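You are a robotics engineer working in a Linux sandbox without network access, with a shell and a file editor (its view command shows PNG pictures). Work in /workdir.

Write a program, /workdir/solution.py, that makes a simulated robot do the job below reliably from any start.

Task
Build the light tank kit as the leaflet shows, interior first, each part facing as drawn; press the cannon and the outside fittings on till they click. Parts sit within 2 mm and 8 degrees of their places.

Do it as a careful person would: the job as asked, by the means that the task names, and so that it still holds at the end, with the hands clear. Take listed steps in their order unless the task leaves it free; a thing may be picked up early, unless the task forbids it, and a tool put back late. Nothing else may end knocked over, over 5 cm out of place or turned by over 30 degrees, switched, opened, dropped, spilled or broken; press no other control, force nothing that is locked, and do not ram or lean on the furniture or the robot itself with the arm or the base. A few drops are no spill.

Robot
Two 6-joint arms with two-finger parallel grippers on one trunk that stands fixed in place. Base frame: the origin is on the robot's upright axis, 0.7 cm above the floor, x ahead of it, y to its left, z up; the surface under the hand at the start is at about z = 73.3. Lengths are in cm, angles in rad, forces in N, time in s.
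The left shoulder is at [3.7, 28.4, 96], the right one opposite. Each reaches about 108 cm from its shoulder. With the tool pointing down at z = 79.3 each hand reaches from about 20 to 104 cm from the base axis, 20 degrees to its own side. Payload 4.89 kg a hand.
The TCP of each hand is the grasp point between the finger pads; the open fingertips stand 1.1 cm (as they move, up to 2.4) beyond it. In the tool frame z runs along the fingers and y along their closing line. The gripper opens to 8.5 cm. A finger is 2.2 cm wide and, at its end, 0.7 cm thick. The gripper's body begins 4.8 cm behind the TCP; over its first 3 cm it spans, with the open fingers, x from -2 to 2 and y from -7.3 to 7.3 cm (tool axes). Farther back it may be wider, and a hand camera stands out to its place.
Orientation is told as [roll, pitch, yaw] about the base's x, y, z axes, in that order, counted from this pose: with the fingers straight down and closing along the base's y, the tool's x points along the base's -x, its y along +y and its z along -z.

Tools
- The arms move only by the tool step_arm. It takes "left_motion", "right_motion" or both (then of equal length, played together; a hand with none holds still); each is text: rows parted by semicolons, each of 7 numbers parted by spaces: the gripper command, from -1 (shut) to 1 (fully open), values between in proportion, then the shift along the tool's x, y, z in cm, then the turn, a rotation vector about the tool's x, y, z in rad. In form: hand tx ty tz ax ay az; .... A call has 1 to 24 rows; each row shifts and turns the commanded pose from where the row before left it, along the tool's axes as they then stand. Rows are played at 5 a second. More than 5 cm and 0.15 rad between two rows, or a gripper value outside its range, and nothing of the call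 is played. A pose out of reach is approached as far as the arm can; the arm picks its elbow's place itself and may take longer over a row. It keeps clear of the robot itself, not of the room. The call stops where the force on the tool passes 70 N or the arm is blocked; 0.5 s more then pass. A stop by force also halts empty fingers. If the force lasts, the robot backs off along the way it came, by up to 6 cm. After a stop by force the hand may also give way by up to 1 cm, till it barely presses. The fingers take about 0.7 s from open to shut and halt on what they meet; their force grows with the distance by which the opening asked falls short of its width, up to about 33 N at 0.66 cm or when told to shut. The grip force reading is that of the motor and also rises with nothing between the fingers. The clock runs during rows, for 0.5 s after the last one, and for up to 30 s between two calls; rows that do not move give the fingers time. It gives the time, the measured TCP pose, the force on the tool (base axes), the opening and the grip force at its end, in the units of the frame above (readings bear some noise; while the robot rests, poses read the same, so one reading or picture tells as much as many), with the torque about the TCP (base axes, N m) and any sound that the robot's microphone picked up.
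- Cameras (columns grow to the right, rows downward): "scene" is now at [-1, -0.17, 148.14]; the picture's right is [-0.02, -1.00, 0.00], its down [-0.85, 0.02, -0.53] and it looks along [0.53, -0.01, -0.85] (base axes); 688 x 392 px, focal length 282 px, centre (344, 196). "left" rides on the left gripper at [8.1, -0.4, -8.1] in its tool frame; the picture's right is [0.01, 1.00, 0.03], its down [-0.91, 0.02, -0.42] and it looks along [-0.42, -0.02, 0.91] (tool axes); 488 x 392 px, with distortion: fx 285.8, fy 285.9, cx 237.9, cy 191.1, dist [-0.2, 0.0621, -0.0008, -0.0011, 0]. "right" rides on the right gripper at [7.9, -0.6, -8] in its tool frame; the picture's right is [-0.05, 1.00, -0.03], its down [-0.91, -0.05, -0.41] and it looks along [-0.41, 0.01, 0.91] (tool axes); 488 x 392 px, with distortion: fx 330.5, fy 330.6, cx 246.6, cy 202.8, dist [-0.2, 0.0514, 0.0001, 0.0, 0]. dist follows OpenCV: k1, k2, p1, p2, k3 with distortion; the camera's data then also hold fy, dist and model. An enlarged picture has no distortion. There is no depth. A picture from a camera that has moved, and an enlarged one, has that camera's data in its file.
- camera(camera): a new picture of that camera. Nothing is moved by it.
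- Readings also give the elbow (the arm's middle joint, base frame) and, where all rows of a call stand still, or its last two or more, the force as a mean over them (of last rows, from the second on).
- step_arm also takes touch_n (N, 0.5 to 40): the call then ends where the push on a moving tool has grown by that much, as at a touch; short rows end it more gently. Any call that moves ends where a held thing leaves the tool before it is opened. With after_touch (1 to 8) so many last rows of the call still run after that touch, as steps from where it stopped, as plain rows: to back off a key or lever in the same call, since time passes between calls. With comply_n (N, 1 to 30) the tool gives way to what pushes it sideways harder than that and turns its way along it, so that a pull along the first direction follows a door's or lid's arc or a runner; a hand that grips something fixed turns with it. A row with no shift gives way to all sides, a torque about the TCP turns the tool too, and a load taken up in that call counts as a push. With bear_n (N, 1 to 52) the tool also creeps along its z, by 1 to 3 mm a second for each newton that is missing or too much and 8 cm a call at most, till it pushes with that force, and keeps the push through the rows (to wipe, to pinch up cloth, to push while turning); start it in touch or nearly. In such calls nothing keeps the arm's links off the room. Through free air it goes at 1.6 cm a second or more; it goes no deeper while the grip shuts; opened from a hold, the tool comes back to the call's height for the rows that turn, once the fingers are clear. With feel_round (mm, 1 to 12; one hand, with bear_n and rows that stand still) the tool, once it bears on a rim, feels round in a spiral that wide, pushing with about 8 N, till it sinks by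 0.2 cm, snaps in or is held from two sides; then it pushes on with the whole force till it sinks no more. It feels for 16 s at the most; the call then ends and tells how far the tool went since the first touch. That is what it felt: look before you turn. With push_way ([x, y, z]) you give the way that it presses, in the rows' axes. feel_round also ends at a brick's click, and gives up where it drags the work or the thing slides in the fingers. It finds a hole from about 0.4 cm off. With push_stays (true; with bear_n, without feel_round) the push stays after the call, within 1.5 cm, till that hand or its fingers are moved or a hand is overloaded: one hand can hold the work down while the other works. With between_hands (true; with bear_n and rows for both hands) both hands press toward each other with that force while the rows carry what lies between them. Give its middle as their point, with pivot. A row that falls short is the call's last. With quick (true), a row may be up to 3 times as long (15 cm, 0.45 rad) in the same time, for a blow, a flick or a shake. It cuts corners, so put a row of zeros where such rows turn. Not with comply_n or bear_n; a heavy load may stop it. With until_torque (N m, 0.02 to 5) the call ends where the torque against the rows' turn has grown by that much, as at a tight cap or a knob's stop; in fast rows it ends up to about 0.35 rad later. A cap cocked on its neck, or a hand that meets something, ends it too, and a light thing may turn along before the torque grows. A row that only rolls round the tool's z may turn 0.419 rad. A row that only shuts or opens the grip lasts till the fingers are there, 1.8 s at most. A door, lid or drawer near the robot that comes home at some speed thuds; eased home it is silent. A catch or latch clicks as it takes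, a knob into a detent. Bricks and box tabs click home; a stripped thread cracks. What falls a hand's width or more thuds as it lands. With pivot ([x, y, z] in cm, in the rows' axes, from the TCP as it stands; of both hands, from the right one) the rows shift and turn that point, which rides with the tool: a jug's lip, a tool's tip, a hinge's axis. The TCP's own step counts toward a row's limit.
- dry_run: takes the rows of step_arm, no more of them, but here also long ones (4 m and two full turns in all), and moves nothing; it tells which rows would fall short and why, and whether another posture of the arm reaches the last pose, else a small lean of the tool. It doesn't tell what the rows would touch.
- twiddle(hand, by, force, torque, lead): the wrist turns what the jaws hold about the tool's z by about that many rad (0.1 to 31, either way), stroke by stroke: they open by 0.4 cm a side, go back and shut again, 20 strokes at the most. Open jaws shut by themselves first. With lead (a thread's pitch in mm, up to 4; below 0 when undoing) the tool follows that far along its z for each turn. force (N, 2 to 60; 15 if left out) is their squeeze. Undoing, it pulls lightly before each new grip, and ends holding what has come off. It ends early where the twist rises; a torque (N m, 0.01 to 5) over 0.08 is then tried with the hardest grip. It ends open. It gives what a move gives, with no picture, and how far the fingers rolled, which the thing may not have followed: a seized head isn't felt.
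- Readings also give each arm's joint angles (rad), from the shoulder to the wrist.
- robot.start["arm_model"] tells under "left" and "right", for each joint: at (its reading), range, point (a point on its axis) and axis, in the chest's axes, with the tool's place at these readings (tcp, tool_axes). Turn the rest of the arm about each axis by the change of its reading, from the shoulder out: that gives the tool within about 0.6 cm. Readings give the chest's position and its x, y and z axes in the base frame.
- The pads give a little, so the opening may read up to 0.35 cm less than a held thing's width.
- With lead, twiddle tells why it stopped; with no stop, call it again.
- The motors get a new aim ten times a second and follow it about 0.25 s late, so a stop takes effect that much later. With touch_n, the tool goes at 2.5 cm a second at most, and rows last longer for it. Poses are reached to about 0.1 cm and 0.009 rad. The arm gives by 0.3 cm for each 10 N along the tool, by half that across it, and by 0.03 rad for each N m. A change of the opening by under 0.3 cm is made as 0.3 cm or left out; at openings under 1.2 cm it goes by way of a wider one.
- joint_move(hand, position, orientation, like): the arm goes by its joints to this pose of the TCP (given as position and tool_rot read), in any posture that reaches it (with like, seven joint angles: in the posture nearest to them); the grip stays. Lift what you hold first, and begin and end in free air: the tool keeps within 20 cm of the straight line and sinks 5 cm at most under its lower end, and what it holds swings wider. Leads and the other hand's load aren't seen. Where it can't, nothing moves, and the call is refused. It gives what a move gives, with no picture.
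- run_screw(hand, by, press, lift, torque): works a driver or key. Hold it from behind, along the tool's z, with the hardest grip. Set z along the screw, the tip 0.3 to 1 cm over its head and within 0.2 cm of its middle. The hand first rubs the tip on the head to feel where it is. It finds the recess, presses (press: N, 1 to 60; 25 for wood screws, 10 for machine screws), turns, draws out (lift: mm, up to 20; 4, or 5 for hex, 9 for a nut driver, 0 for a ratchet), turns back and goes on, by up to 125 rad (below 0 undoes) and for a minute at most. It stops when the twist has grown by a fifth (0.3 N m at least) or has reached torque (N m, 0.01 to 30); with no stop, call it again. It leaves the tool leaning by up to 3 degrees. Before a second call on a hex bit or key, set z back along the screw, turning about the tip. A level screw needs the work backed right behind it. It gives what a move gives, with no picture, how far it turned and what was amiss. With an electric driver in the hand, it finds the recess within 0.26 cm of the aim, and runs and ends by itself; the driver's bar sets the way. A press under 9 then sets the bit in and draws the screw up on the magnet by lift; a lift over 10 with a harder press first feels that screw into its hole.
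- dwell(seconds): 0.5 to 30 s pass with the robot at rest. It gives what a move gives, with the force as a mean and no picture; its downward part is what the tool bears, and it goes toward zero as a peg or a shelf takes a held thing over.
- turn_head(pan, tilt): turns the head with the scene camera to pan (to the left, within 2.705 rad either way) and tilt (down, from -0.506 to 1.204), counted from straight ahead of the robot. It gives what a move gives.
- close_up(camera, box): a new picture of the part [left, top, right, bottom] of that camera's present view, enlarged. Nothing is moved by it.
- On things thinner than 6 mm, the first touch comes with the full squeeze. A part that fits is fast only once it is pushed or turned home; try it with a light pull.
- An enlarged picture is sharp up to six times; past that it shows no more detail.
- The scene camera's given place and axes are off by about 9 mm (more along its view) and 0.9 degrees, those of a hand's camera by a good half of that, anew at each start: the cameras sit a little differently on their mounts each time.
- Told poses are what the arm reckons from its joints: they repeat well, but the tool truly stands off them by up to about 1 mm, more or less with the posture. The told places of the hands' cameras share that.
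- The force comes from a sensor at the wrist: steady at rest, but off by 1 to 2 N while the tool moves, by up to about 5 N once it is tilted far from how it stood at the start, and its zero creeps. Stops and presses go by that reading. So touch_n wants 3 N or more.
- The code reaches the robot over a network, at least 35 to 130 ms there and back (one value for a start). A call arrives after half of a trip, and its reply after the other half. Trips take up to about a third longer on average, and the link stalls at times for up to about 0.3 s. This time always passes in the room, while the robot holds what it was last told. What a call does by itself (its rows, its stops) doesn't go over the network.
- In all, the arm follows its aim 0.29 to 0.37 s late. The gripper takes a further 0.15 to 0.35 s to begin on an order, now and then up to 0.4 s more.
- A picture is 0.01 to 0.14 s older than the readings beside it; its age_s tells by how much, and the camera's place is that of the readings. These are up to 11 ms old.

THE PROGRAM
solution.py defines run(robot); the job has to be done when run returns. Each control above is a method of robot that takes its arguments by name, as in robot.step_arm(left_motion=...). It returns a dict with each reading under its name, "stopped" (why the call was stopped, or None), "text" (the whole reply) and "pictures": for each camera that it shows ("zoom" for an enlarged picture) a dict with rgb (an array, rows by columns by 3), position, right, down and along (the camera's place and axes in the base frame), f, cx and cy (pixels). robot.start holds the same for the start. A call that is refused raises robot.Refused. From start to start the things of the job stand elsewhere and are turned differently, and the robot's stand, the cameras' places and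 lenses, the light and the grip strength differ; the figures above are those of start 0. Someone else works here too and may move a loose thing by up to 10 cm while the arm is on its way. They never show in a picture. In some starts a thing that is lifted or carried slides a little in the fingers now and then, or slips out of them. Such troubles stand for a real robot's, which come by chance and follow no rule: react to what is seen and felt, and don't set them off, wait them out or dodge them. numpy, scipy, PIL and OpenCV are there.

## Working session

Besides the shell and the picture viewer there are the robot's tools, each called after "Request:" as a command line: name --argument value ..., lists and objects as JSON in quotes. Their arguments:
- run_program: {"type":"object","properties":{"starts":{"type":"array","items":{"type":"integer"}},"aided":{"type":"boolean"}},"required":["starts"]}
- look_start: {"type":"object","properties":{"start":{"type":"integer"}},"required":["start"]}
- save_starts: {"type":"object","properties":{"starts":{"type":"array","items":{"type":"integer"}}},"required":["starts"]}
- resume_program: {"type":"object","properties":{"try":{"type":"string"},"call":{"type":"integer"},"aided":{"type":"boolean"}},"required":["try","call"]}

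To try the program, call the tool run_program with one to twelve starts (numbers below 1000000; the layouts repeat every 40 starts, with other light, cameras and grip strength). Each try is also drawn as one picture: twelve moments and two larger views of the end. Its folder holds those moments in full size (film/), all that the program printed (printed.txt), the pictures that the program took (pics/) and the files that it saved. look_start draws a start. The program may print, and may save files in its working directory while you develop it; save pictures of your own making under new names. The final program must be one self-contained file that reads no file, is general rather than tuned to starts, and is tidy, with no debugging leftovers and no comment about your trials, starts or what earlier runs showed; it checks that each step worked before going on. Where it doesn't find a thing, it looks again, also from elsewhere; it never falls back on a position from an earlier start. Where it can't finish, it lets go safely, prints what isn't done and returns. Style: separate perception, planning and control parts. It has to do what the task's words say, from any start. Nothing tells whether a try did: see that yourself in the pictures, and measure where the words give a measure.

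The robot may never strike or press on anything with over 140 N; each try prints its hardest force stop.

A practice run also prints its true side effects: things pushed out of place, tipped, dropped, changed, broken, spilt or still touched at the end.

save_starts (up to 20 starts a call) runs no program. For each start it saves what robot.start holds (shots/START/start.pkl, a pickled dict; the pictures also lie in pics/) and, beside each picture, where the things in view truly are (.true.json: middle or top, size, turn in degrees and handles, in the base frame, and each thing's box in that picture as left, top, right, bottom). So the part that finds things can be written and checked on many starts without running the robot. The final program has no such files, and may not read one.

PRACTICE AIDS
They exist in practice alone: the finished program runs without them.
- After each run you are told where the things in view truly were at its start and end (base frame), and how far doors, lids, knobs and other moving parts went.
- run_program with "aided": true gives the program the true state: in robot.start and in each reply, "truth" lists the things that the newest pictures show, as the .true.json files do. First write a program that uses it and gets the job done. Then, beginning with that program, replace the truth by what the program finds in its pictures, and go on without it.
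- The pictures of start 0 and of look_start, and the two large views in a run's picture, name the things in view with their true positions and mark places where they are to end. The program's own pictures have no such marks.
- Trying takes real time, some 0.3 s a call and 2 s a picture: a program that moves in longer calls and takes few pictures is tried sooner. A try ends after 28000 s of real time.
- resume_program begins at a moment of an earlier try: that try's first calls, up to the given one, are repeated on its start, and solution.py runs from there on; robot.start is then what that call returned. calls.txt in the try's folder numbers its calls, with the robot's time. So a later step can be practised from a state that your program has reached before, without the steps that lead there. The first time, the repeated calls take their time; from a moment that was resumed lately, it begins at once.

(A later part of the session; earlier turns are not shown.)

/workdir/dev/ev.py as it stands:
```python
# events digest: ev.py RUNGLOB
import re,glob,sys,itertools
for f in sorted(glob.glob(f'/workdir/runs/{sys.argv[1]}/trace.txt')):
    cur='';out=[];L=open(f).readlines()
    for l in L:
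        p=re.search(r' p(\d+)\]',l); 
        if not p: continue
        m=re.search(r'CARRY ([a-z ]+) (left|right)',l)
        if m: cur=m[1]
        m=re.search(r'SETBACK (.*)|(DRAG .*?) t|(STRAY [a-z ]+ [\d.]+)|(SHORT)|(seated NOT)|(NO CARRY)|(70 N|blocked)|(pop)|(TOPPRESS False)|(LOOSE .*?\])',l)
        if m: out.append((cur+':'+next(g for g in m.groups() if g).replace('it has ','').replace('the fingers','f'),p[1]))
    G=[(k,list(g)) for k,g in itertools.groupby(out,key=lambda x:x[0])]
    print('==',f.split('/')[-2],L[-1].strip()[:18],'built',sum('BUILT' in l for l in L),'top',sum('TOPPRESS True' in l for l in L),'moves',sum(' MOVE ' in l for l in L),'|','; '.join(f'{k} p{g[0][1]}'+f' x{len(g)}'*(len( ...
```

Request:
run_program --starts '[186,151,1062,1029,1070,1028,1014]' --aided true

```text
start 186: the program ran to its end; ended at 2077 s after 928 calls; force stops 0; side effects: none; picture: runs/047_start186/film.png
truly, at the start (base frame, cm): tank lower hull middle [41.2, -4.5, 77.9], turned -88.0 degrees; model gearbox middle [50.0, 25.0, 77.0], turned 114.0 degrees; model seat middle [51.1, 10.7, 77.2], turned 100.0 degrees; shell bin middle [48.6, -48.6, 76.3], turned -5.0 degrees; model engine middle [36.5, -32.9, 77.1], turned -7.0 degrees; model radiator middle [47.8, 29.5, 77.1], turned -68.0 degrees; model fuel cell middle [40.4, -22.1, 77.0], turned -149.0 degrees; tank nose deck middle [33.7, -50.5, 75.6], turned -50.0 degrees; tank turret deck middle [53.2, -37.4, 76.1], turned -96.0 degrees; tank grille deck middle [40.3, 18.9, 76.2], turned -89.0 degrees; tank exhaust deck middle [38.4, 27.7, 76.6], turned 85.0 degrees; tank turret middle [29.1, -27.2, 77.0], turned 90.0 degrees; model cannon middle [29.8, 14.4, 76.2],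 turned 99.0 degrees; tank cupola middle [24.3, 12.8, 76.1], turned -179.0 degrees; model searchlight middle [44.3, -44.0, 75.1], turned -118.0 degrees; round tank hatch middle [42.6, 13.4, 75.9], turned -137.0 degrees
truly, at the end (base frame, cm): tank lower hull middle [41.1, -4.5, 77.9], turned -89.0 degrees; model gearbox middle [41.4, -13.6, 78.8], turned 91.0 degrees; model seat middle [41.3, -10.1, 78.9], turned -88.0 degrees; model radiator middle [40.9, 3.7, 78.8], turned -89.0 degrees; model fuel cell middle [40.9, 5.8, 78.8], turned -89.0 degrees; tank nose deck middle [41.3, -13.2, 81.3], turned -88.0 degrees; tank turret deck middle [41.2, -6.8, 81.3], turned -89.0 degrees; tank grille deck middle [41.1, -0.8, 80.9], turned -89.0 degrees; tank exhaust deck middle [41.0, 5.0, 81.3], turned -89.0 degrees; tank turret middle [41.3, -8.0, 83.7], turned -89.0 degrees; model cannon middle [41.4, -15.3, 83.5], turned -89.0 degrees; tank cupola middle [42.2, -5.7, 85.7], turned -178.0 degrees; model searchlight middle [39.5, -8.3, 86.0], turned -89.0 degrees; round tank hatch middle [44.5, -13.7, 82.6], turned -151.0 degrees; model locker middle [34.9, -7.0, 80.8], turned 92.0 degrees; model fuel drum middle [47.2, 4.6, 81.3], turned -88.0 degrees
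Stopped: dev picture limit. Parts not built in: drum.
Error     if _N[0] > _LIM[0]: raise RuntimeError('dev picture limit')
                        ^^^^^^^^^^^^^^^^^^^^^^^^^^^^^^^^^^^^^^^
RuntimeError: dev picture limit

start 151: the program ran to its end; ended at 1325 s after 596 calls; force stops 0; side effects: none; picture: runs/047_start151/film.png
truly, at the start (base frame, cm): tank lower hull middle [80.5, -3.2, 78.0], turned -83.0 degrees; model gearbox middle [89.1, 24.0, 77.1], turned -113.0 degrees; model seat middle [62.6, 29.9, 77.3], turned 142.0 degrees; shell bin middle [80.3, -27.8, 77.2], turned 54.0 degrees; model engine middle [87.5, -40.9, 77.2], turned -169.0 degrees; model radiator middle [86.4, 31.6, 77.2], turned 38.0 degrees; model fuel cell middle [68.9, 2.2, 77.1], turned -10.0 degrees; tank nose deck middle [77.7, -34.5, 76.6], turned 80.0 degrees; tank turret deck middle [84.3, -50.6, 75.7], turned 39.0 degrees; tank grille deck middle [78.3, 26.9, 76.3], turned 89.0 degrees; tank exhaust deck middle [78.1, 18.7, 76.7], turned 90.0 degrees; tank turret middle [63.3, -30.0, 77.1], turned 126.0 degrees; model cannon middle [69.2, 17.3, 76.3], turned -101.0 degrees; tank cupola middle [63.6, 19.9, 76.2], turned -162.0 degrees; model searchlight middle [68.6, -47.9, 75.6], turned -132.0 degrees; round tank hatch middle [91.6, 28.0, 76.0], turned -42.0 degrees
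truly, at the end (base frame, cm): tank lower hull middle [80.6, -3.2, 78.0], turned -83.0 degrees; model gearbox middle [81.6, -12.0, 78.8], turned -83.0 degrees; model seat middle [81.2, -8.6, 79.0], turned -83.0 degrees; shell bin middle [80.7, -4.5, 78.9], turned 97.0 degrees; model engine middle [80.1, 1.0, 78.9], turned -83.0 degrees; model radiator middle [79.7, 4.8, 78.9], turned -83.0 degrees; model fuel cell middle [79.4, 6.8, 78.8], turned -83.0 degrees; tank nose deck middle [81.5, -11.6, 81.3], turned -84.0 degrees; tank turret deck middle [80.8, -5.4, 81.3], turned -84.0 degrees; tank grille deck middle [80.1, 0.5, 80.9], turned -83.0 degrees; tank exhaust deck middle [79.5, 6.1, 81.3], turned -83.0 degrees; tank turret middle [81.0, -6.5, 83.6], turned -84.0 degrees; model cannon middle [81.8, -13.6, 83.5], turned -83.0 degrees; tank cupola middle [81.7, -4.2, 85.6], turned -128.0 degrees; model searchlight middle [79.2, -6.9, 85.8], turned -83.0 degrees; round tank hatch middle [84.6, -11.8, 82.6], turned -94.0 degrees

start 1062: the program ran to its end; ended at 1259 s after 602 calls; force stops 0; side effects: none; picture: runs/047_start1062/film.png
truly, at the start (base frame, cm): tank lower hull middle [46.2, -8.6, 76.6], turned -83.0 degrees; model gearbox middle [58.0, 18.9, 75.9], turned -93.0 degrees; model seat middle [41.7, 10.1, 76.0], turned 99.0 degrees; shell bin middle [33.2, -29.1, 76.0], turned -83.0 degrees; model engine middle [49.9, -29.6, 75.9], turned -105.0 degrees; model radiator middle [51.1, -21.7, 75.9], turned 112.0 degrees; model fuel cell middle [55.6, 24.8, 75.9], turned -89.0 degrees; tank nose deck middle [43.8, -37.3, 75.4], turned 17.0 degrees; tank turret deck middle [44.9, 22.9, 75.4], turned 73.0 degrees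; tank grille deck middle [46.7, 14.6, 75.1], turned 85.0 degrees; tank exhaust deck middle [42.2, -27.7, 75.5], turned -93.0 degrees; tank turret middle [40.5, -51.6, 75.0], turned 116.0 degrees; model cannon middle [38.5, 14.3, 75.1], turned -113.0 degrees; tank cupola middle [32.4, 26.2, 75.0], turned 167.0 degrees; model searchlight middle [28.0, -39.1, 74.9], turned 115.0 degrees; round tank hatch middle [61.6, 7.7, 74.1], turned -32.0 degrees
truly, at the end (base frame, cm): tank lower hull middle [46.2, -8.5, 76.6], turned -83.0 degrees; model gearbox middle [47.1, -16.3, 77.4], turned -83.0 degrees; model seat middle [46.8, -13.3, 77.5], turned -83.0 degrees; model fuel cell middle [45.2, 0.3, 77.4], turned -83.0 degrees; tank nose deck middle [47.1, -15.9, 79.5], turned -83.0 degrees; tank turret deck middle [46.5, -10.4, 79.5], turned -83.0 degrees; tank grille deck middle [45.8, -5.3, 79.2], turned -83.0 degrees; tank exhaust deck middle [45.3, -0.4, 79.5], turned -83.0 degrees; tank turret middle [46.6, -11.4, 81.6], turned -83.0 degrees; model cannon middle [47.3, -17.6, 81.4], turned -84.0 degrees; tank cupola middle [47.2, -9.3, 83.3], turned 52.0 degrees; model searchlight middle [45.1, -11.7, 83.5], turned -84.0 degrees; round tank hatch middle [49.8, -16.0, 80.6], turned -43.0 degrees; model locker middle [51.8, -9.8, 79.1], turned 96.0 degrees; model fuel drum middle [40.0, -1.5, 79.5], turned 97.0 degrees; model locker middle [41.1, -11.1, 79.1], turned -83.0 degrees

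start 1029: the program ran to its end; ended at 1144 s after 569 calls; force stops 0; side effects: none; picture: runs/047_start1029/film.png
truly, at the start (base frame, cm): tank lower hull middle [48.3, -9.4, 77.9], turned -79.0 degrees; model gearbox middle [56.6, 21.9, 77.0], turned 92.0 degrees; model seat middle [33.2, 14.8, 77.2], turned -140.0 degrees; shell bin middle [42.1, -55.4, 76.3], turned 117.0 degrees; model engine middle [56.4, -38.9, 77.1], turned 151.0 degrees; model radiator middle [56.6, 28.2, 77.1], turned -167.0 degrees; model fuel cell middle [36.7, -3.9, 77.0], turned -148.0 degrees; tank nose deck middle [37.0, -24.9, 76.5], turned 164.0 degrees; tank turret deck middle [39.7, -43.2, 76.5], turned 131.0 degrees; tank grille deck middle [47.9, 24.5, 76.2], turned 83.0 degrees; tank exhaust deck middle [47.9, 15.4, 76.6], turned -85.0 degrees; tank turret middle [45.2, -30.2, 77.0], turned -81.0 degrees; model cannon middle [37.3, 14.0, 76.2], turned 102.0 degrees; tank cupola middle [39.7, 23.1, 76.1], turned 96.0 degrees; model searchlight middle [51.1, -49.3, 75.1], turned -56.0 degrees; round tank hatch middle [55.7, 7.2, 76.0], turned 1.0 degrees
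truly, at the end (base frame, cm): tank lower hull middle [48.3, -9.4, 77.9], turned -79.0 degrees; model gearbox middle [49.9, -17.8, 78.7], turned 101.0 degrees; model radiator middle [46.9, -1.8, 78.7], turned 101.0 degrees; tank nose deck middle [49.9, -17.4, 81.0], turned -79.0 degrees; tank turret deck middle [48.7, -11.5, 81.0], turned -79.0 degrees; tank grille deck middle [47.6, -5.9, 80.7], turned -79.0 degrees; tank exhaust deck middle [46.6, -0.5, 81.1], turned -79.0 degrees; tank turret middle [48.9, -12.6, 83.3], turned -79.0 degrees; model cannon middle [50.3, -19.3, 83.2], turned -79.0 degrees; tank cupola middle [49.4, -10.2, 85.2], turned 100.0 degrees; model searchlight middle [47.3, -13.1, 85.5], turned -80.0 degrees; round tank hatch middle [52.9, -17.4, 82.3], turned -18.0 degrees; model locker middle [54.5, -10.4, 80.6], turned 101.0 degrees; model fuel drum middle [40.9, -2.2, 81.1], turned 101.0 degrees; model locker middle [42.9, -12.6, 80.6], turned 101.0 degrees; model fuel drum middle [52.5, 0.0, 81.1], turned 101.0 degrees

start 1070: the program ran to its end; ended at 1294 s after 595 calls; force stops 0; side effects: none; picture: runs/047_start1070/film.png
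truly, at the start (base frame, cm): tank lower hull middle [56.3, 0.9, 76.7], turned -85.0 degrees; model gearbox middle [60.3, 32.0, 76.0], turned 154.0 degrees; model seat middle [43.9, 28.4, 76.1], turned -130.0 degrees; shell bin middle [58.2, -43.2, 75.2], turned 110.0 degrees; model engine middle [68.9, -36.4, 76.0], turned -1.0 degrees; model radiator middle [61.6, 38.4, 76.0], turned 108.0 degrees; model fuel cell middle [44.1, 9.3, 76.0], turned -46.0 degrees; tank nose deck middle [49.4, -41.1, 75.1], turned -171.0 degrees; tank turret deck middle [57.5, -23.0, 75.5], turned 109.0 degrees; tank grille deck middle [53.9, 22.0, 75.2], turned 100.0 degrees; tank exhaust deck middle [50.2, 33.5, 75.6], turned 79.0 degrees; tank turret middle [43.5, -26.3, 75.9], turned 43.0 degrees; model cannon middle [45.0, 20.6, 75.2], turned 109.0 degrees; tank cupola middle [40.7, 41.5, 74.2], turned 60.0 degrees; model searchlight middle [62.1, -39.9, 74.5], turned 105.0 degrees; round tank hatch middle [36.9, 28.1, 75.0], turned -1.0 degrees
truly, at the end (base frame, cm): tank lower hull middle [56.3, 0.2, 76.7], turned -85.0 degrees; model gearbox middle [57.0, -7.6, 77.5], turned 95.0 degrees; model seat middle [56.7, -4.6, 77.6], turned -85.0 degrees; model radiator middle [55.8, 7.4, 77.5], turned 94.0 degrees; model fuel cell middle [55.6, 9.3, 77.5], turned -86.0 degrees; tank nose deck middle [56.9, -7.3, 79.6], turned -86.0 degrees; tank turret deck middle [56.5, -1.7, 79.6], turned -85.0 degrees; tank grille deck middle [56.1, 3.5, 79.3], turned -86.0 degrees; tank exhaust deck middle [55.7, 8.5, 79.7], turned -85.0 degrees; tank turret middle [56.6, -2.8, 81.7], turned -86.0 degrees; model cannon middle [57.0, -9.1, 81.6], turned -86.0 degrees; tank cupola middle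 [57.3, -0.7, 83.5], turned 5.0 degrees; model searchlight middle [55.0, -3.1, 83.7], turned -86.0 degrees; round tank hatch middle [59.7, -7.5, 80.8], turned -36.0 degrees; model locker middle [61.9, -1.3, 79.3], turned 95.0 degrees; model fuel drum middle [61.1, 8.5, 79.7], turned 95.0 degrees

start 1028: the program ran to its end; ended at 1549 s after 723 calls; force stops 0; side effects: none; picture: runs/047_start1028/film.png
truly, at the start (base frame, cm): tank lower hull middle [60.5, 4.6, 77.2], turned -85.0 degrees; model gearbox middle [66.1, 33.7, 76.4], turned -115.0 degrees; model seat middle [50.8, 1.9, 76.6], turned -120.0 degrees; shell bin middle [52.6, -38.1, 75.7], turned -10.0 degrees; model engine middle [58.8, -17.5, 76.5], turned -95.0 degrees; model radiator middle [66.4, 38.8, 76.5], turned 165.0 degrees; model fuel cell middle [60.0, -10.6, 76.4], turned 162.0 degrees; tank nose deck middle [63.3, -27.4, 75.9], turned 11.0 degrees; tank turret deck middle [70.1, -42.3, 75.1], turned -160.0 degrees; tank grille deck middle [57.0, 26.0, 75.6], turned 95.0 degrees; tank exhaust deck middle [56.2, 33.9, 76.0], turned 96.0 degrees; tank turret middle [52.5, -19.6, 76.4], turned 113.0 degrees; model cannon middle [47.2, 26.1, 75.6], turned -45.0 degrees; tank cupola middle [68.0, 22.8, 75.5], turned 24.0 degrees; model searchlight middle [73.8, -29.1, 75.4], turned 159.0 degrees; round tank hatch middle [55.3, 44.7, 74.5], turned 20.0 degrees
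truly, at the end (base frame, cm): tank lower hull middle [60.6, 4.5, 77.2], turned -83.0 degrees; model gearbox middle [61.6, -3.7, 78.0], turned 97.0 degrees; model radiator middle [59.7, 11.9, 78.0], turned 97.0 degrees; tank nose deck middle [61.5, -3.3, 80.3], turned -83.0 degrees; tank turret deck middle [60.8, 2.4, 80.3], turned -83.0 degrees; tank grille deck middle [60.1, 7.9, 80.0], turned -83.0 degrees; tank exhaust deck middle [59.5, 13.1, 80.3], turned -83.0 degrees; tank turret middle [61.0, 1.4, 82.5], turned -82.0 degrees; model cannon middle [61.9, -5.2, 82.3], turned -82.0 degrees; tank cupola middle [61.5, 3.6, 84.3], turned 53.0 degrees; model searchlight middle [59.3, 0.9, 84.5], turned -82.0 degrees; round tank hatch middle [64.4, -3.5, 81.5], turned -37.0 degrees; model locker middle [55.2, 1.7, 79.9], turned -83.0 degrees; model fuel drum middle [65.2, 13.3, 80.3], turned 97.0 degrees; model locker middle [66.5, 3.1, 79.9], turned 97.0 degrees; model fuel drum middle [53.9, 11.9, 80.3], turned 97.0 degrees

start 1014: the program ran to its end; ended at 1227 s after 518 calls; force stops 0; side effects: none; picture: runs/047_start1014/film.png
truly, at the start (base frame, cm): tank lower hull middle [77.5, -1.6, 78.0], turned -82.0 degrees; model gearbox middle [83.7, 25.4, 77.2], turned -24.0 degrees; model seat middle [84.7, 39.1, 76.5], turned 120.0 degrees; shell bin middle [72.6, -48.2, 76.5], turned -47.0 degrees; model engine middle [86.3, -25.9, 77.3], turned 35.0 degrees; model radiator middle [84.1, 33.8, 77.3], turned 152.0 degrees; model fuel cell middle [64.6, -5.5, 77.2], turned 16.0 degrees; tank nose deck middle [75.9, -32.9, 76.7], turned -107.0 degrees; tank turret deck middle [76.0, -24.5, 76.7], turned 87.0 degrees;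 tank grille deck middle [74.2, 20.3, 76.4], turned 91.0 degrees; tank exhaust deck middle [74.0, 29.7, 76.8], turned 100.0 degrees; tank turret middle [61.8, -36.5, 77.2], turned -83.0 degrees; model cannon middle [65.8, 20.8, 76.4], turned -93.0 degrees; tank cupola middle [60.7, 32.5, 76.3], turned 151.0 degrees; model searchlight middle [87.1, 14.7, 76.2], turned 109.0 degrees; round tank hatch middle [87.2, -34.1, 76.2], turned 41.0 degrees
truly, at the end (base frame, cm): tank lower hull middle [77.5, -1.6, 78.0], turned -82.0 degrees; model gearbox middle [78.7, -9.8, 78.8], turned -81.0 degrees; model seat middle [78.3, -6.7, 79.0], turned -81.0 degrees; model engine middle [76.9, 2.4, 78.9], turned 98.0 degrees; model radiator middle [76.4, 5.8, 78.9], turned 98.0 degrees; model fuel cell middle [76.1, 7.8, 78.8], turned 99.0 degrees; tank nose deck middle [78.6, -9.4, 81.1], turned -82.0 degrees; tank turret deck middle [77.8, -3.6, 81.1], turned -82.0 degrees; tank grille deck middle [77.0, 1.8, 80.8], turned -82.0 degrees; tank exhaust deck middle [76.2, 7.1, 81.2], turned -81.0 degrees; tank turret middle [77.9, -4.6, 83.3], turned -82.0 degrees; model cannon middle [78.9, -11.2, 83.2], turned -82.0 degrees; tank cupola middle [78.5, -2.4, 85.2], turned 143.0 degrees; model searchlight middle [76.3, -5.1, 85.4], turned -82.0 degrees; round tank hatch middle [81.5, -9.5, 82.3], turned 61.0 degrees; model locker middle [72.1, -4.5, 80.7], turned -82.0 degrees
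```

```bash
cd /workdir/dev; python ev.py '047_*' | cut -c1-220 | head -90
```

```text
== 047_start1014 [1424 p164] END built 19 top 0 moves 5 | 
== 047_start1028 [1892 p229] END built 19 top 0 moves 7 | seat:moved p40; exhaust deck:it does not go onto its pegs p107; grille deck:it meets something over its seat p130
== 047_start1029 [1503 p181] END built 19 top 1 moves 3 | hatch:slipped from f p124
== 047_start1062 [1553 p206] END built 19 top 1 moves 5 | seat:moved p40; searchlight:SHORT p128; searchlight:the left arm has fallen short p128; drum:seated NOT p188
== 047_start1070 [1602 p202] END built 19 top 0 moves 3 | turret:f did not get hold of it p91; cupola:seated NOT p127; crate:slipped from f p136; crate:moved p154
== 047_start151 [1634 p180] END built 19 top 2 moves 5 | gearbox:moved p32
== 047_start186 [2492 p392] END built 18 top 0 moves 8 | shell bin:slipped from f p48; exhaust deck:slipped from f p107; crate:slipped from f p182; crate:STRAY crate 0.21 p216; crate:STRAY crate 0.24 p233; crate:STRAY cr
```

```bash
cd /workdir/dev && cat tracing.py | cut -c1-220; cat seg.py; sed -n 215,360p src/g_finding.py
```

```text
# ---- development tracing (not part of the final program) ----
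import time as _time, pickle as _pickle, traceback as _tb
from PIL import Image as _Image
np.set_printoptions(suppress=True, precision=2, linewidth=200)
_LOG = open('trace.txt', 'w'); _T0 = _time.time(); _N = [0]; _REC = []; _B = [None]; _LIM = [200]
def _say(*a): print('[%4d p%d]' % (_time.time() - _T0, _N[0]), *a, file=_LOG, flush=True)
def _d(a, b):
    o = inverse(b) @ a; return '%s %sdeg' % (o[:3, 3], np.degrees(turn_vector(o)).round(1))
def _name(shape): return next((p.kind.name for p in _B[0].world.parts if p.shape is shape), '?')
def _state():
    w = _B[0].world
    box = lambda b: (b.shape.low, b.shape.high, b.pose)
    return w and dict(t=box(w.table), b=box(w.board), l=w.leaflet.pose, h=w.tank.pose, size=w.parts[0].size if w.parts else 1,
                      parts=[(p.body and p.body.pose, p.built_in) for p in w.parts],
                      arms={k: (a.tool, a.opening, a.part and w.parts.index(a.part), a.grasp and (a.grasp.hold, a.grasp.width)) for k, a in _B[0].arms.items()},
                      errors=_B[0].eyes.errors, greens=dict(_B[0].eyes.greens))
class _Robot:
    def __init__(s, r): s.r = r; s.start = r.start; s.Refused = r.Refused
    def __getattr__(s, n):
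        def f(**k):
            if _N[0] > _LIM[0]: raise RuntimeError('dev picture limit')
            r = getattr(s.r, n)(**k)
            for c, p in r.get('pictures', {}).items():
                _N[0] += 1
                _REC.append(dict(n=_N[0], cam=k.get('camera'), pic={a: b for a, b in p.items() if a != 'rgb'}, state=_state(), truth=r.get('truth'), where=[x.name for x in _tb.extract_stack()][-9:]))
            if n == 'step_arm' and (r['stopped'] or r.get('heard') or 'bear_n' in k or 'push' in [x.name for x in _tb.extract_stack(limit=4)]):
                side = 'left' if 'left_motion' in k else 'right'
                _say('     ', side, 'bear%s' % k['bear_n'] if 'bear_n' in k else 'push' * ('touch_n' not in k), str(r['stopped'] or '')[:95].replace('the force on the tool ', ''), r.get('heard', ''), np.array(r[side + '_
            return r
        return f
def _wrap(owner, name, after=None, before=None):
    old = owner[name] if isinstance(owner, dict) else getattr(owner, name)
    def new(*a, **k):
        if before: before(*a, **k)
        r = old(*a, **k)
        if after: after(r, *a, **k)
        return r
    owner.__setitem__(name, new) if isinstance(owner, dict) else setattr(owner, name, new)
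_G = globals()
_wrap(Builder, '__init__', before=lambda s, r: _B.__setitem__(0, s))
_wrap(_G, 'measure_hull', lambda r, *a: r and _say('CAL', r[0].pose[:3, 3], '%.2f size %.4f' % (np.degrees(heading(r[0].pose[:3, 0])), r[1]), ' '.join('%s%.2f' % x for x in measure_hull.seen[0]), measure_hull.seen[1], {k
_wrap(_G, 'sight_parts', lambda r, v, *a: _say(' seen%d' % len(v), '; '.join('%s %.2f' % (p.kind.name, s.likeness) + (' %s t%d' % (s.body.middle.round(1), np.degrees(np.arccos(min(s.body.pose[2, 2], 1))))) * bool(len(v) 
def _carry(c, *a):
    if not c: return _say(' NO CARRY')
    if isinstance(c, Drag): return _say('DRAG', c.part.kind.name, c.side, 't%d' % np.degrees(tilt(c.tool)), c.tool[:3, 2], c.way)
    h = c.grasp.hold
    _say('CARRY %s %s c%.1f t%d/%d %s z%.2f w%.2f f%.2f o%.1f %s' % (c.part.kind.name, c.side, c.cost, np.degrees(tilt(c.part.body.pose @ h)), np.degrees(tilt(c.goal.pose @ h)), 'XYZ'[np.abs(h[:3, 1]).argmax()], apply(h,
_wrap(_G, 'next_move', _carry)
_wrap(Builder, 'pick_up', lambda r, s, arm, c: _say('  held %.2f' % arm.opening, _d(arm.grasp.hold, c.grasp.hold)))
_wrap(_G, 'sight_load', lambda r, v, load, tool, t: _say('  load', ' | '.join('%.2f %s' % (s.likeness, _d(s.body.pose @ inverse(load.pose) @ tool, tool)) + '*' * (s.body is r) for s in sight_load.seen)))
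_wrap(_G, 'sight_seated', lambda r, v, p, w: _say('  seated' + ' NOT' * (not sits(r, p, w)), ' | '.join('%.2f %s' % (s.likeness, _d(s.body.pose, w.seated(p).pose)) + '*' * (s.body is r) for s in sight_seated.seen)))
_wrap(_G, 'sight_stray', lambda s, v, p, *a: _say(' STRAY %s %.2f' % (p.kind.name, s.likeness), s.body and (s.body.middle.round(1), s.body.pose[:3, 2])))
_wrap(Arm, 'follow', lambda r, a, tools, **k: r and np.abs(a.tool - tools[-1])[:3, 3].max() > .6 and _say('  SHORT', a.side, tools[-1][:3, 3], _d(a.tool, tools[-1]), np.array(posture(a.side, tools[-1], False)[:3])))
def _sighting(r, body, *a, **k):
    caller = _tb.extract_stack(limit=3)[0].name; w = _B[0].world
    if caller == 'sight_load_and_tank': _say('  tank %.2f' % r.likeness, _d(body.pose, w.tank.pose))
    if caller == 'still_there': _say('  pre %.2f' % r.likeness, [_d(body.pose, b.pose) for b in w.things() if b.shape is body.shape][0])
_wrap(_G, 'sighting', _sighting)
_wrap(Arm, 'let_go', before=lambda a, *o: _say('  let go at', _d(a.load.pose, _B[0].world.tank.pose @ a.part.seat), a.opening, np.round(o, 2)))
_wrap(Builder, 'calibrate_fingers', lambda r, s: _say('TIPS', [a.tip_error[2, 3].round(3) for a in s.arms.values()]))
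_wrap(_G, 'touching_poses', lambda r, p, *a: _say(' TOUCH', p.kind.name, r and (r[0][0], r[0][1][:3, 3], tilt(r[0][1]).round(2))))
_wrap(Builder, 'press_on', lambda r, s, p: _say(' TOPPRESS', r))
_wrap(_G, 'dislodged', lambda r, v, w: _say(' REVIEW', 'LOOSE' * bool(r), [p.kind.name for p in r], ' '.join('%s %.2f;' % (_name(s)[:8], l) for s, a, b, l in dislodged.seen if a > .4 * b + 20)))
_wrap(Setback, '__init__', before=lambda s, *a: _say('SETBACK', *a))
_run = run
def run(robot):
    try: _run(_Robot(robot))
    except Exception: print("Error", _tb.format_exc()[-160:]); _say(_tb.format_exc())
    finally:
        _pickle.dump(_REC, open('rec.pkl', 'wb')); _say('END')
_print = print
def print(*a, **k):
    if k or 'Stopped' in str(a) or 'Error' in str(a): _print(*[str(x)[:700 if k or 'Error' in str(a) else 100] for x in a], **k)
import sys,glob,re
d=sorted(glob.glob('/workdir/runs/'+sys.argv[1]))[-1]; a,b=int(sys.argv[2]),int(sys.argv[3])
for l in open(d+'/trace.txt'):
    m=re.match(r'\[ *\d+ p(\d+)\] *(.*)',l)
    if m and a<=int(m[1])<=b and not (len(sys.argv)>4 and re.search(sys.argv[4],l)):
        s=re.sub(r'stopped in row (\d+) \(\w+ hand\): changed by as much as was asked; the comm\w*','touch',m[2]); s=re.sub(r' +',' ',s).replace('array','').replace(' | unseen []','')
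        print(m[1],s[:150])
        if abs(level - body.bottom) < 0.3 and firm.bottom - body.bottom < 0.1:
            body = slid_to(body, np.mean([view.eye for view in views], axis=0), level)
    return Sighting(likeness / (1 + (unfooted / 0.42) ** 4), body)


def part_sighting(body, views, others):
    """A sighting that favours parts that stand upright, the more so the fewer the views."""
    return Sighting(sighting(body, views, others).likeness * (1 - 0.15 / len(views) ** 2 * (not body.upright)), body)


def flips(body, symmetry):
    """The body turned about each of its axes to where it may look much the same."""
    return [Body(body.shape, body.pose @ turned_about(body.shape.firm.middle, axis * np.pi))
            for axis in (X, Y, Z / symmetry) if body]


def overlap(body, other):
    """Whether two bodies take up much of the same room."""
    return any((a.distance((b.skeleton + b.middle) / 2, 0.1) < 0).mean() > 0.3
               for a, b in ((body, other), (other, body)))


def clash(body, other, views):
    """Whether a body can't be where the views seem to show it, given the other one."""
    return other.is_near(body.middle, 15) and (overlap(body, other) or any(
        all(a.hides(view.eye, b.skeleton).mean() > 0.75 for view in views)
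        for a, b in ((body, other), (other, body))))


def sight_parts(views, patches, parts, world):
    """Where the views show the given parts, as a dict of sightings; the plainest are taken first."""
    known = [world.board, world.tank, world.leaflet, *(p.body for p in world.parts if p.body and p not in parts)]
    found = {}
    for least, count in ((0.62, 6), (0.42, 10), (0.2, 14)):
        sightings = []
        for patch in patches:
            patch.narrow(world.table, known[1:])
        for shape, kind in {part.shape: part.kind for part in parts if part not in found}.items():
            finder = part_finder(shape, kind.symmetry)
            rough = [(*seen, patch.view) for patch in patches if patch.open.any()
                     for seen in finder.proposals(patch, count)]
            rough = sorted(rough, key=lambda item: -item[0])[:count * len(kind.seats)]
            fitted = [laid_down(body, view, world, known) for score, body, view in rough if score > 0.12]
            if len(views) > 1:
                starts = [seen.body for seen in fitted if seen.likeness > 0.15]
                starts += [part.body for part in parts if part.shape is shape and part.body]
                fitted = [stereo_sighting(body, views, world, known) for body in starts]
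                fitted += [stereo_sighting(body, views, world, known)
                           for body in flips(best(fitted).body, kind.symmetry)]
            sightings += fitted
        sight_parts.all = sightings if count == 6 else sight_parts.all + sightings  # DEV
        for seen in sorted(sightings, key=lambda seen: -seen.likeness * seen.body.shape.radius ** 0.3):
            alike = [p for p in parts if p.shape is seen.body.shape and p not in found]
            part = min(alike, key=lambda p: not (p.body and p.body.is_near(seen.body.middle, 0.5)), default=None)
            if not part or seen.likeness < least or any(clash(seen.body, other, views) for other in known[1:]):
                continue
            if len(views) > 1 or seen.likeness > 0.5 or not any(seen.body.is_near(spot, 1) for spot in part.mirages):
                found[part] = seen
                known.append(seen.body)
    return found


def faced_by_rivets(part, views):
    """A deck's body, turned the way that its rivets show, and whether they show that plainly."""
    rivets = (grid(np.linspace(*part.kind.rivets, 5), (-4.42, 4.42)).reshape(-1, 1, 2) @ [X, Y] + 1.82 * Z) * part.size
    around = grid(np.linspace(-0.2, 0.2, 9), np.linspace(-0.08, 0.08, 3)).reshape(-1, 2) @ [X, Y]

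    def contrast(body):
        pixels = [view.project(apply(body.pose, rivets + around)) for view in views]
        shades = np.array([tints(sample(view.tones, places))[..., 2].reshape(-1, 9, 3)
                           for view, places in zip(views, pixels)])
        plain = np.linspace(shades[:, :, 0], shades[:, :, -1], 9, axis=2)
        return np.linalg.norm(np.median(shades - plain, axis=1))

    worse, better = sorted((part.body, Body(part.shape, part.body.pose @ pose(turn(Z * np.pi)))), key=contrast)
    return better, part.body.upright and contrast(better) > 2 * contrast(worse)


def still_there(body, view, others):
    """The body as one view shows it, if it stands where it stood; else None."""
    body = fit(body, [view], others, (0.25, 0.1, 0.05), STANDING)
    return body if sighting(body, [view], others).likeness > 0.2 else None


def sight_load(view, load, tool, tank):
    """A held part as the hand's camera shows it: as it was taken, or slid in the fingers."""
    expected = EdgeMatch(load, view, 0.06, [tank], 4).plain.sum()

    def fitted(motion, reaches, slack):
        body = fit(load.moved(motion), [view], [tank], reaches, slack, 4, tool[:3, :3])
        match = EdgeMatch(body, view, 0.06, [tank], 4)
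        return Sighting(match.found() @ match.plain / (max(match.plain.sum(), expected) + 3), body)

    likeness, body = fitted(np.eye(4), (0.15, 0.08, 0.05), HELD)
    firm = Sighting(likeness * np.exp(-4 * np.square((body.middle - load.middle) @ tool[:3, 0])), body)
    slides = [fitted(shift(-Z * drop), (0.3, 0.15, 0.08, 0.05), SLIDING) for drop in (-0.35, 0.3, 0.7, 1.1, 1.5)]
    slid = best(seen for seen in slides if not -0.17 < (seen.body.middle - load.middle)[2] < 0.25)
    sight_load.seen = [firm] + [slid] * (preferring(firm, slid) is slid)  # DEV
    return preferring(firm, slid).body


def sight_seated(view, part, world):
    """A part at or near its seat as one view shows it, or None; the tank's pose is brought up to date."""
    world.tank = fit(world.tank, [view], [world.seated(part)], (0.4, 0.2, 0.08), LEVEL)
    seated, askew = (sighting(fit(world.seated(part), [view], [world.tank], reaches, slack, 4), [view], [world.tank])
                     for reaches, slack in (((0.15, 0.08, 0.05), STANDING), ((0.6, 0.4, 0.2, 0.1, 0.05), FREE)))
    likeness, body = preferring(seated, askew)
    sight_seated.seen = seated, askew  # DEV
    return body if likeness > 0.2 else None


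def dislodged(views, world):
    """The outer parts that only rest on their pegs, and that the views should show at their seats but don't."""
    def is_amiss(body):
        shown, whole = (sum(EdgeMatch(body, view, 0.06, others).plain.sum() for view in views)
                        for others in (world.things(), ()))
        body = fit(body, views, world.things(), (0.15,), STANDING)
        dislodged.seen.append((body.shape, shown, whole, sighting(body, views, world.things()).likeness))  # DEV
        return shown > 0.4 * whole + 20 and sighting(body, views, world.things()).likeness < 0.2

    dislodged.seen = []  # DEV
    resting = [part for part in world.parts if part.built_in and not (part.kind.clicks or part.kind.interior)]
    return [part for part in resting if is_amiss(world.seated(part))]


def is_perched(body, seated):
    """Whether a body stands too high or too askew over its seat to be pressed home."""
    return (body.middle - seated.middle)[2] > 0.35 or body.pose[:3, 2] @ seated.pose[:3, 2] < np.cos(np.radians(8))


def sits(body, part, world):
    """Whether a body is within 2 mm and 8 degrees of a part's seat, in any turn that looks the same."""
    offs = [inverse(seated.pose) @ body.pose for seated in world.seatings(part)] if body else []
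    return any(np.linalg.norm(off[:3, 3] * [1, 1, 0.7]) < 0.2 and np.linalg.norm(turn_vector(off)) < np.radians(8)
               for off in offs)
```

```bash
cd /workdir/dev && python seg.py 047_start186 172 400 'push|bear|touch|load|tank 0|pre 0|let go|stopped' | cut -c1-135 | awk 'length>0' | head -120
```

```text
172 seen2 hatch 0.76 [42.6 13.5 75.8] t0
172 CARRY hatch left c1.8 t0/0 Y z0.34 w2.27 f0.00 o1.1 SEAT
173 held 2.21 [-0.01 0. -0.06] [0. 0. 0.]deg
176 seated 0.63 [-0.04 -0.01 -0. ] [-0. -0. 0.]deg | 0.76 [-0.01 0.05 -0.09] [ 0.9 -0.9 2.2]deg*
176 BUILT hatch rss300/339
178 seen2 crate 0.74 [ 23.8 -41. 76. ] t0
178 CARRY crate right c2.4 t30/29 Y z1.05 w1.99 f0.00 o1.1 MOVE [ 35.64 -28.16 75.99]
179 held 2.04 [-0.07 0. 0.06] [0. 0. 0.]deg
181 seen2 crate 0.73 [ 35.6 -28.2 76. ] t0
181 CARRY crate right c1.4 t0/0 X z0.34 w4.82 f0.00 o1.1 SEAT
182 held 4.84 [ 0.03 -0. 0.05] [0. 0. 0.]deg
182 SETBACK it has slipped from the fingers
195 seen1 drum 0.66; crate 0.59; drum 0.59; crate 0.33 [19. 27.6 75.3] t76
197 seen2 crate 0.66 [ 35.3 -30.8 76.2] t86
199 seen4 crate 0.68 [ 35.3 -30.8 76.2] t87
201 REVIEW [] nose dec 0.60; exhaust 0.61; grille d 0.67; turret 0.59;
201 CARRY crate right c4.7 t42/45 X z0.95 w4.82 f0.00 o1.1 MOVE [ 35.64 -28.16 75.99]
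202 held 4.84 [ 0.06 0. -0.04] [0. 0. 0.]deg
204 seen2 crate 0.73 [ 35.6 -28.2 76. ] t0
206 REVIEW [] nose dec 0.61; exhaust 0.61; grille d 0.69; turret 0.57;
206 CARRY crate right c1.3 t0/0 X z0.34 w4.82 f0.00 o1.1 SEAT
207 held 4.84 [-0.01 -0. 0.09] [0. 0. 0.]deg
210 seated 0.70 [-0.02 -0.06 0. ] [ 0. 0. -0.1]deg* | 0.73 [-0.01 0. 0.11] [ 0.4 -0.3 -0. ]deg
210 BUILT crate rss326/391
212 REVIEW [] nose dec 0.60; exhaust 0.62; grille d 0.69; turret 0.61;
214 seen2 | unseen ['crate']
216 seen4 | unseen ['crate']
216 STRAY crate 0.21 (([21.9, 30.9, 76. ]), ([0.93, 0.01, 0.36]))
229 seen1 drum 0.64; drum 0.58; crate 0.21 [ 76.2 -27.1 75.3] t85
231 seen2 | unseen ['crate']
233 seen4 | unseen ['crate']
233 STRAY crate 0.24 (([ 84.1, -32.4, 75.6]), ([0.92, 0.03, 0.4 ]))
246 seen1 drum 0.67; drum 0.59; crate 0.25 [65.7 27.9 75.3] t82
248 seen2 | unseen ['crate']
250 seen4 | unseen ['crate']
250 STRAY crate 0.11 (([71.9, 27.4, 75.5]), ([-0.12, -0.65, 0.75]))
252 seen2 drum 0.79 [ 28. -16.9 76.1] t85; drum 0.75 [28.4 -3.8 76.1] t85 | unseen ['crate']
252 STRAY crate 0.30 (([ 43.8, -15.4, 84.2]), ([0.67, 0.03, 0.74]))
254 seen2 | unseen ['crate']
256 seen4 | unseen ['crate']
256 STRAY crate 0.14 (([47.1, -8.6, 83. ]), ([-1. , -0.01, -0.04]))
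258 seen2 | unseen ['crate']
258 STRAY crate 0.32 (([ 54.6, -23.9, 75.7]), ([-0.97, -0. , 0.22]))
260 seen2 | unseen ['crate']
262 seen4 | unseen ['crate']
262 STRAY crate 0.20 (([ 54.3, -18.6, 76.2]), ([1. , 0. , 0.06]))
264 seen2 drum 0.79 [28.4 -3.9 76.1] t85 | unseen ['crate']
264 STRAY crate 0.43 (([45.3, 10.4, 80.8]), ([-0.43, 0.08, -0.9 ]))
266 seen2 crate 0.74 [48.6 19.2 76. ] t0
266 CARRY crate left c0.9 t0/0 X z0.34 w4.82 f0.00 o1.1 SEAT
267 held 4.84 [-0.01 -0. 0.02] [0. 0. 0.]deg
270 seated 0.73 [-0.04 0.04 0. ] [ 0. -0. 0.5]deg* | 0.75 [-0.04 0.02 0.05] [ 0.4 -0. 0.6]deg
270 BUILT crate rss334/440
272 seen2 drum 0.72 [28.4 -3.8 76.1] t85
274 seen4 drum 0.66 [28.4 -3.8 76.1] t86
274 CARRY drum left c3.8 t41/45 X z1.42 w3.89 f0.00 o1.1 MOVE [40.67 17.83 76.47]
275 held 3.89 [0.02 0. 0.06] [0. 0. 0.]deg
277 seen2 drum 0.72 [40.8 18. 76.5] t0
277 CARRY drum left c0.8 t0/0 X z0.64 w3.89 f0.00 o1.1 SEAT
278 held 3.89 [ 0.02 -0. 0.04] [0. 0. 0.]deg
281 seated 0.55 [-0.02 -0.05 -0. ] [-0. -0. 0.2]deg* | 0.59 [-0.02 -1. 0.34] [-31.7 0. 0.2]deg
281 BUILT drum rss337/440
283 seen2 drum 0.66 [ 28. -16.9 76.1] t86
285 seen4 drum 0.72 [ 27.9 -16.8 76.1] t86
285 CARRY drum right c1.0 t11/13 X z1.34 w3.89 f0.00 o1.1 MOVE [ 36.64 -28.16 76.04]
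286 held 3.89 [-0.01 -0. -0.05] [0. 0. 0.]deg
288 seen2 drum 0.71 [ 36.5 -28.1 76.1] t85
290 seen4 drum 0.68 [ 36.5 -28.2 76.1] t86
290 CARRY drum right c3.6 t56/30 X z1.09 w3.89 f0.00 o1.1 MOVE [ 36.64 -28.16 76.47]
291 held 3.89 [0.1 0. 0.01] [0. 0. 0.]deg
291 SETBACK it has slipped from the fingers
304 seen1 drum 0.64
306 seen2 drum 0.68 [ 42.5 -21.9 76.1] t86
308 seen4 drum 0.61 [ 42.5 -22. 76.1] t85
310 REVIEW [] nose dec 0.58; exhaust 0.60; grille d 0.67; turret 0.57;
310 TOUCH drum ('right', ([ 43.72, -22.25, 79.42]), np.float64(0.9))
310 DRAG drum right t51 [-0.76 0.18 -0.62] [2. 0. 0.]
311 SETBACK it has moved
324 seen1 drum 0.62
326 seen2 drum 0.73 [ 42.5 -22. 76.1] t85
328 seen4 drum 0.71 [ 42.5 -22. 76.1] t85
330 REVIEW [] nose dec 0.62; exhaust 0.62; grille d 0.69; turret 0.58;
330 TOUCH drum ('right', ([ 43.71, -22.27, 79.41]), np.float64(0.9))
330 DRAG drum right t51 [-0.76 0.18 -0.62] [2. 0. 0.]
331 SETBACK it has moved
344 seen1 drum 0.62
346 seen2 drum 0.72 [ 42.5 -21.9 76.1] t86
348 seen4 drum 0.63 [ 42.5 -21.9 76.1] t85
350 REVIEW [] nose dec 0.60; exhaust 0.62; grille d 0.67; turret 0.58;
350 TOUCH drum ('right', ([ 43.72, -22.22, 79.43]), np.float64(0.9))
350 DRAG drum right t51 [-0.76 0.19 -0.62] [2. 0. 0.]
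351 SETBACK it has moved
364 seen1 drum 0.63
366 seen2 drum 0.68 [ 42.5 -22. 76.1] t86
368 seen4 drum 0.68 [ 42.5 -22. 76.1] t86
370 REVIEW [] nose dec 0.59; exhaust 0.62; grille d 0.68; turret 0.58;
370 TOUCH drum ('right', ([ 43.72, -22.23, 79.41]), np.float64(0.9))
370 DRAG drum right t51 [-0.76 0.18 -0.62] [2. 0. 0.]
371 SETBACK it has moved
384 seen1 drum 0.63
386 seen2 drum 0.70 [ 42.5 -22. 76.1] t84
388 seen4 drum 0.63 [ 42.5 -21.9 76.1] t86
390 REVIEW [] nose dec 0.58; exhaust 0.63; grille d 0.69; turret 0.56;
390 TOUCH drum ('right', ([ 43.73, -22.22, 79.41]), np.float64(0.9))
390 DRAG drum right t51 [-0.76 0.18 -0.62] [2. 0. 0.]
391 SETBACK it has moved
392 Traceback (most recent call last):
392 END
```

```bash
cd /workdir/dev && python seg.py 047_start186 310 311 | cut -c1-135; cat t63.py | cut -c1-200; python t63.py 047_start186 311 305 311; sed -n 200,310p src/j_grasping.py
```

```text
310 REVIEW [] nose dec 0.58; exhaust 0.60; grille d 0.67; turret 0.57;
310 TOUCH drum ('right', ([ 43.72, -22.25, 79.42]), np.float64(0.9))
310 DRAG drum right t51 [-0.76 0.18 -0.62] [2. 0. 0.]
311 pre 0.00 [0. 0. 0.] [0. 0. 0.]deg
311 SETBACK it has moved
from lib import *
R=rec(sys.argv[1]); ns=[int(x) for x in sys.argv[3:]]
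W=recworld(R[int(sys.argv[2])])
ims=[]
for n in ns:
    v=recview(R[n]); bs=[p.body for p in W.parts if p.body and not p.built_in]
    ims.append(cv2.resize(draw(v,bs+[W.board],[W.tank]),(488,392)))
print({k:(t['centre'],t['yaw'],t['tilt']) for k,t in R[ns[0]]['T'].items() if 'exhaust' in k or 'hull' in k})
while len(ims)%2: ims.append(ims[0]*0)
Image.fromarray(np.vstack([np.hstack(ims[i:i+2]) for i in range(0,len(ims),2)])).save('v/a.png')
{'tank lower hull': ([41.1, -4.5, 77.9], -89.0, 0), 'tank exhaust deck': ([41.0, 5.0, 81.3], -89.0, 0)}

        def to_other_face(start, count=2):
            return self._staging(start, faces, places[:count], to_upright)

        return (to_upright(body, len(places)) or to_other_face(body, len(places))
                or self._staging(body, [as_it_lies], places[:2], to_other_face))

    def drag(self):
        """A pull by its top that brings a part that can't be taken to where it can, or None."""
        body = self.part.body
        if self.can_take(body):
            return None
        touches = touching_poses(self.part, apply(body.pose, body.shape.centre_of_mass), self.world, self.hindrances)
        rooms = {thing: gap(body.skeleton, [thing], 0.6) - 0.2 for thing in self.things}
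        for length, angle in itertools.product((2, 3, 5, 8, 12), np.arange(16) * np.pi / 8):
            way = turn(Z * angle) @ X * length
            steps = [shift(step) for step in beads(0 * way, way, 1.0)]
            if all(gap(apply(step, body.skeleton), [thing], 0.6) > rooms[thing] for step in steps for thing in rooms) \
                    and self.world.table.is_near(body.points + way, np.array([-2, -2, 20])).all() \
                    and all(self.can_take(body.moved(step)) for step in steps[-2:]):
                for side, tool in touches:
                    if all(finger_gap(step @ tool, 0, 0, self.things) > 0.3
                           and strain(side, step @ tool, self.obstacles[side]) < np.inf for step in steps):
                        return Drag(self.part, side, tool, way)
        return None


def grasp_likeness(tool, other):
    """How alike two tool poses are in their place, their closing line and their lean (0 to 1)."""
    between = inverse(tool) @ other
    return np.exp(-np.square(between[:3, 3]).sum()) * between[1, 1] ** 8 * (1 + between[2, 2] ** 8) / 2


def roomy_opening(tool, opening, tank):
    """How wide the fingers may open on the tank, so that a part that clings to a pad comes free."""
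    for _ in range(3):
        if finger_gap(shift(0.1 * Z) @ tool, opening + 0.4, opening + 1.1, [tank]) < 0.05 \
                or not can_approach(tool, opening + 0.4, tank, 0.4):
            break
        opening += 0.4
    return opening


def tip_height(body, grasp):
    """How far the fingertips stay over the lowest point of the body that they hold."""
    tips = [(side * 1.1, 0, fingertip(grasp.width)) for side in SIDES]
    return apply(body.pose @ grasp.hold, tips)[:, 2].min() - body.bottom


def laid_at(shape, rest, place):
    """The shape, resting in a given way, at a place and in each of eight headings."""
    foot = np.r_[(rest @ shape.middle)[:2], (shape.points @ rest[2]).min()]
    return [Body(shape, pose(turn(Z * k * np.pi / 4), place) @ pose(rest, -foot)) for k in range(8)]


def free_places(world, part, near, away_from=None, count=10):
    """Roomy places on the board or the table for a part, the handiest first."""
    def off_the_edge(rim):
        return world.board.is_near(spots, np.array([-rim, -rim, 5])) | ~world.board.is_near(spots, rim + 3)

    table, radius = world.table, part.shape.radius
    spots = grid(*(np.arange(low, high, 1.0) for low, high in zip(table.shape.low[:2], table.shape.high[:2])))
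    spots = apply(table.pose, spots.reshape(-1, 2) @ [X, Y])
    spots = spots[table.is_near(spots, np.array([-radius - 3.5, -radius - 3.5, 5])) & off_the_edge(0.55 * radius + 1)]
    if away_from:
        spots = spots[~away_from.is_near(spots, radius + 10)]
    spots[:, 2] = world.ground(spots)
    room = np.min([thing.distance(spots + Z * height, radius + 4)
                   for thing in world.things(without=part) for height in (0.6, 1.5, 4.0)], axis=0)
    handy = (world.tank.middle + [50, 0, world.level]) / 2
    cost = (0.1 * np.linalg.norm(spots - handy, axis=1) + 0.04 * np.linalg.norm(spots - near, axis=1)
            - room - 0.4 * world.tank.distance(spots + 4 * Z, 10) - off_the_edge(radius + 1))
    spots, places = spots[np.argsort(cost)][room[np.argsort(cost)] > 0.6 * radius + 1], []
    while len(spots) and len(places) < count:
        tool = pose(DOWN, spots[0] + 3 * Z)
        in_reach = any(strain(side, tool, [world.leaflet, *world.fixtures()]) < np.inf for side in OUTWARD)
        places += [tuple(spots[0])] * in_reach
        spots = spots[np.linalg.norm(spots - spots[0], axis=1) > (6 if in_reach else 2)]
    return places


def next_move(part, world, hindrances):
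    """The next step toward building a part in: a carry of it or of a part in its way, or a drag."""
    others = [other for other in world.parts if other.body and other is not part]
    others.sort(key=lambda other: gap(part.body.points, [other.body], 30))

    def carry(planner):
        return part.faced and planner.to_seat(part.body, 2.5 + part.moves) or planner.to_better_place()

    def move_or_clearing(plan, **manner):
        def move_without(count):
            emptier = replace(world, parts=[other for other in world.parts if other not in others[:count]])
            return plan(CarryPlanner(part, emptier, hindrances, **manner))

        move = move_without(0)
        if move or not others or not move_without(len(others)):
            return move
        clearings = (CarryPlanner(other, world, hindrances, **manner).to_better_place(part.body)
                     for other in reversed(others[:next(filter(move_without, itertools.count(1)))]))
        return next(filter(None, clearings), None)

    return (move_or_clearing(carry) or move_or_clearing(carry, hemmed_in=True) or move_or_clearing(CarryPlanner.drag)
            or move_or_clearing(carry, hemmed_in=True, daring=True))
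```

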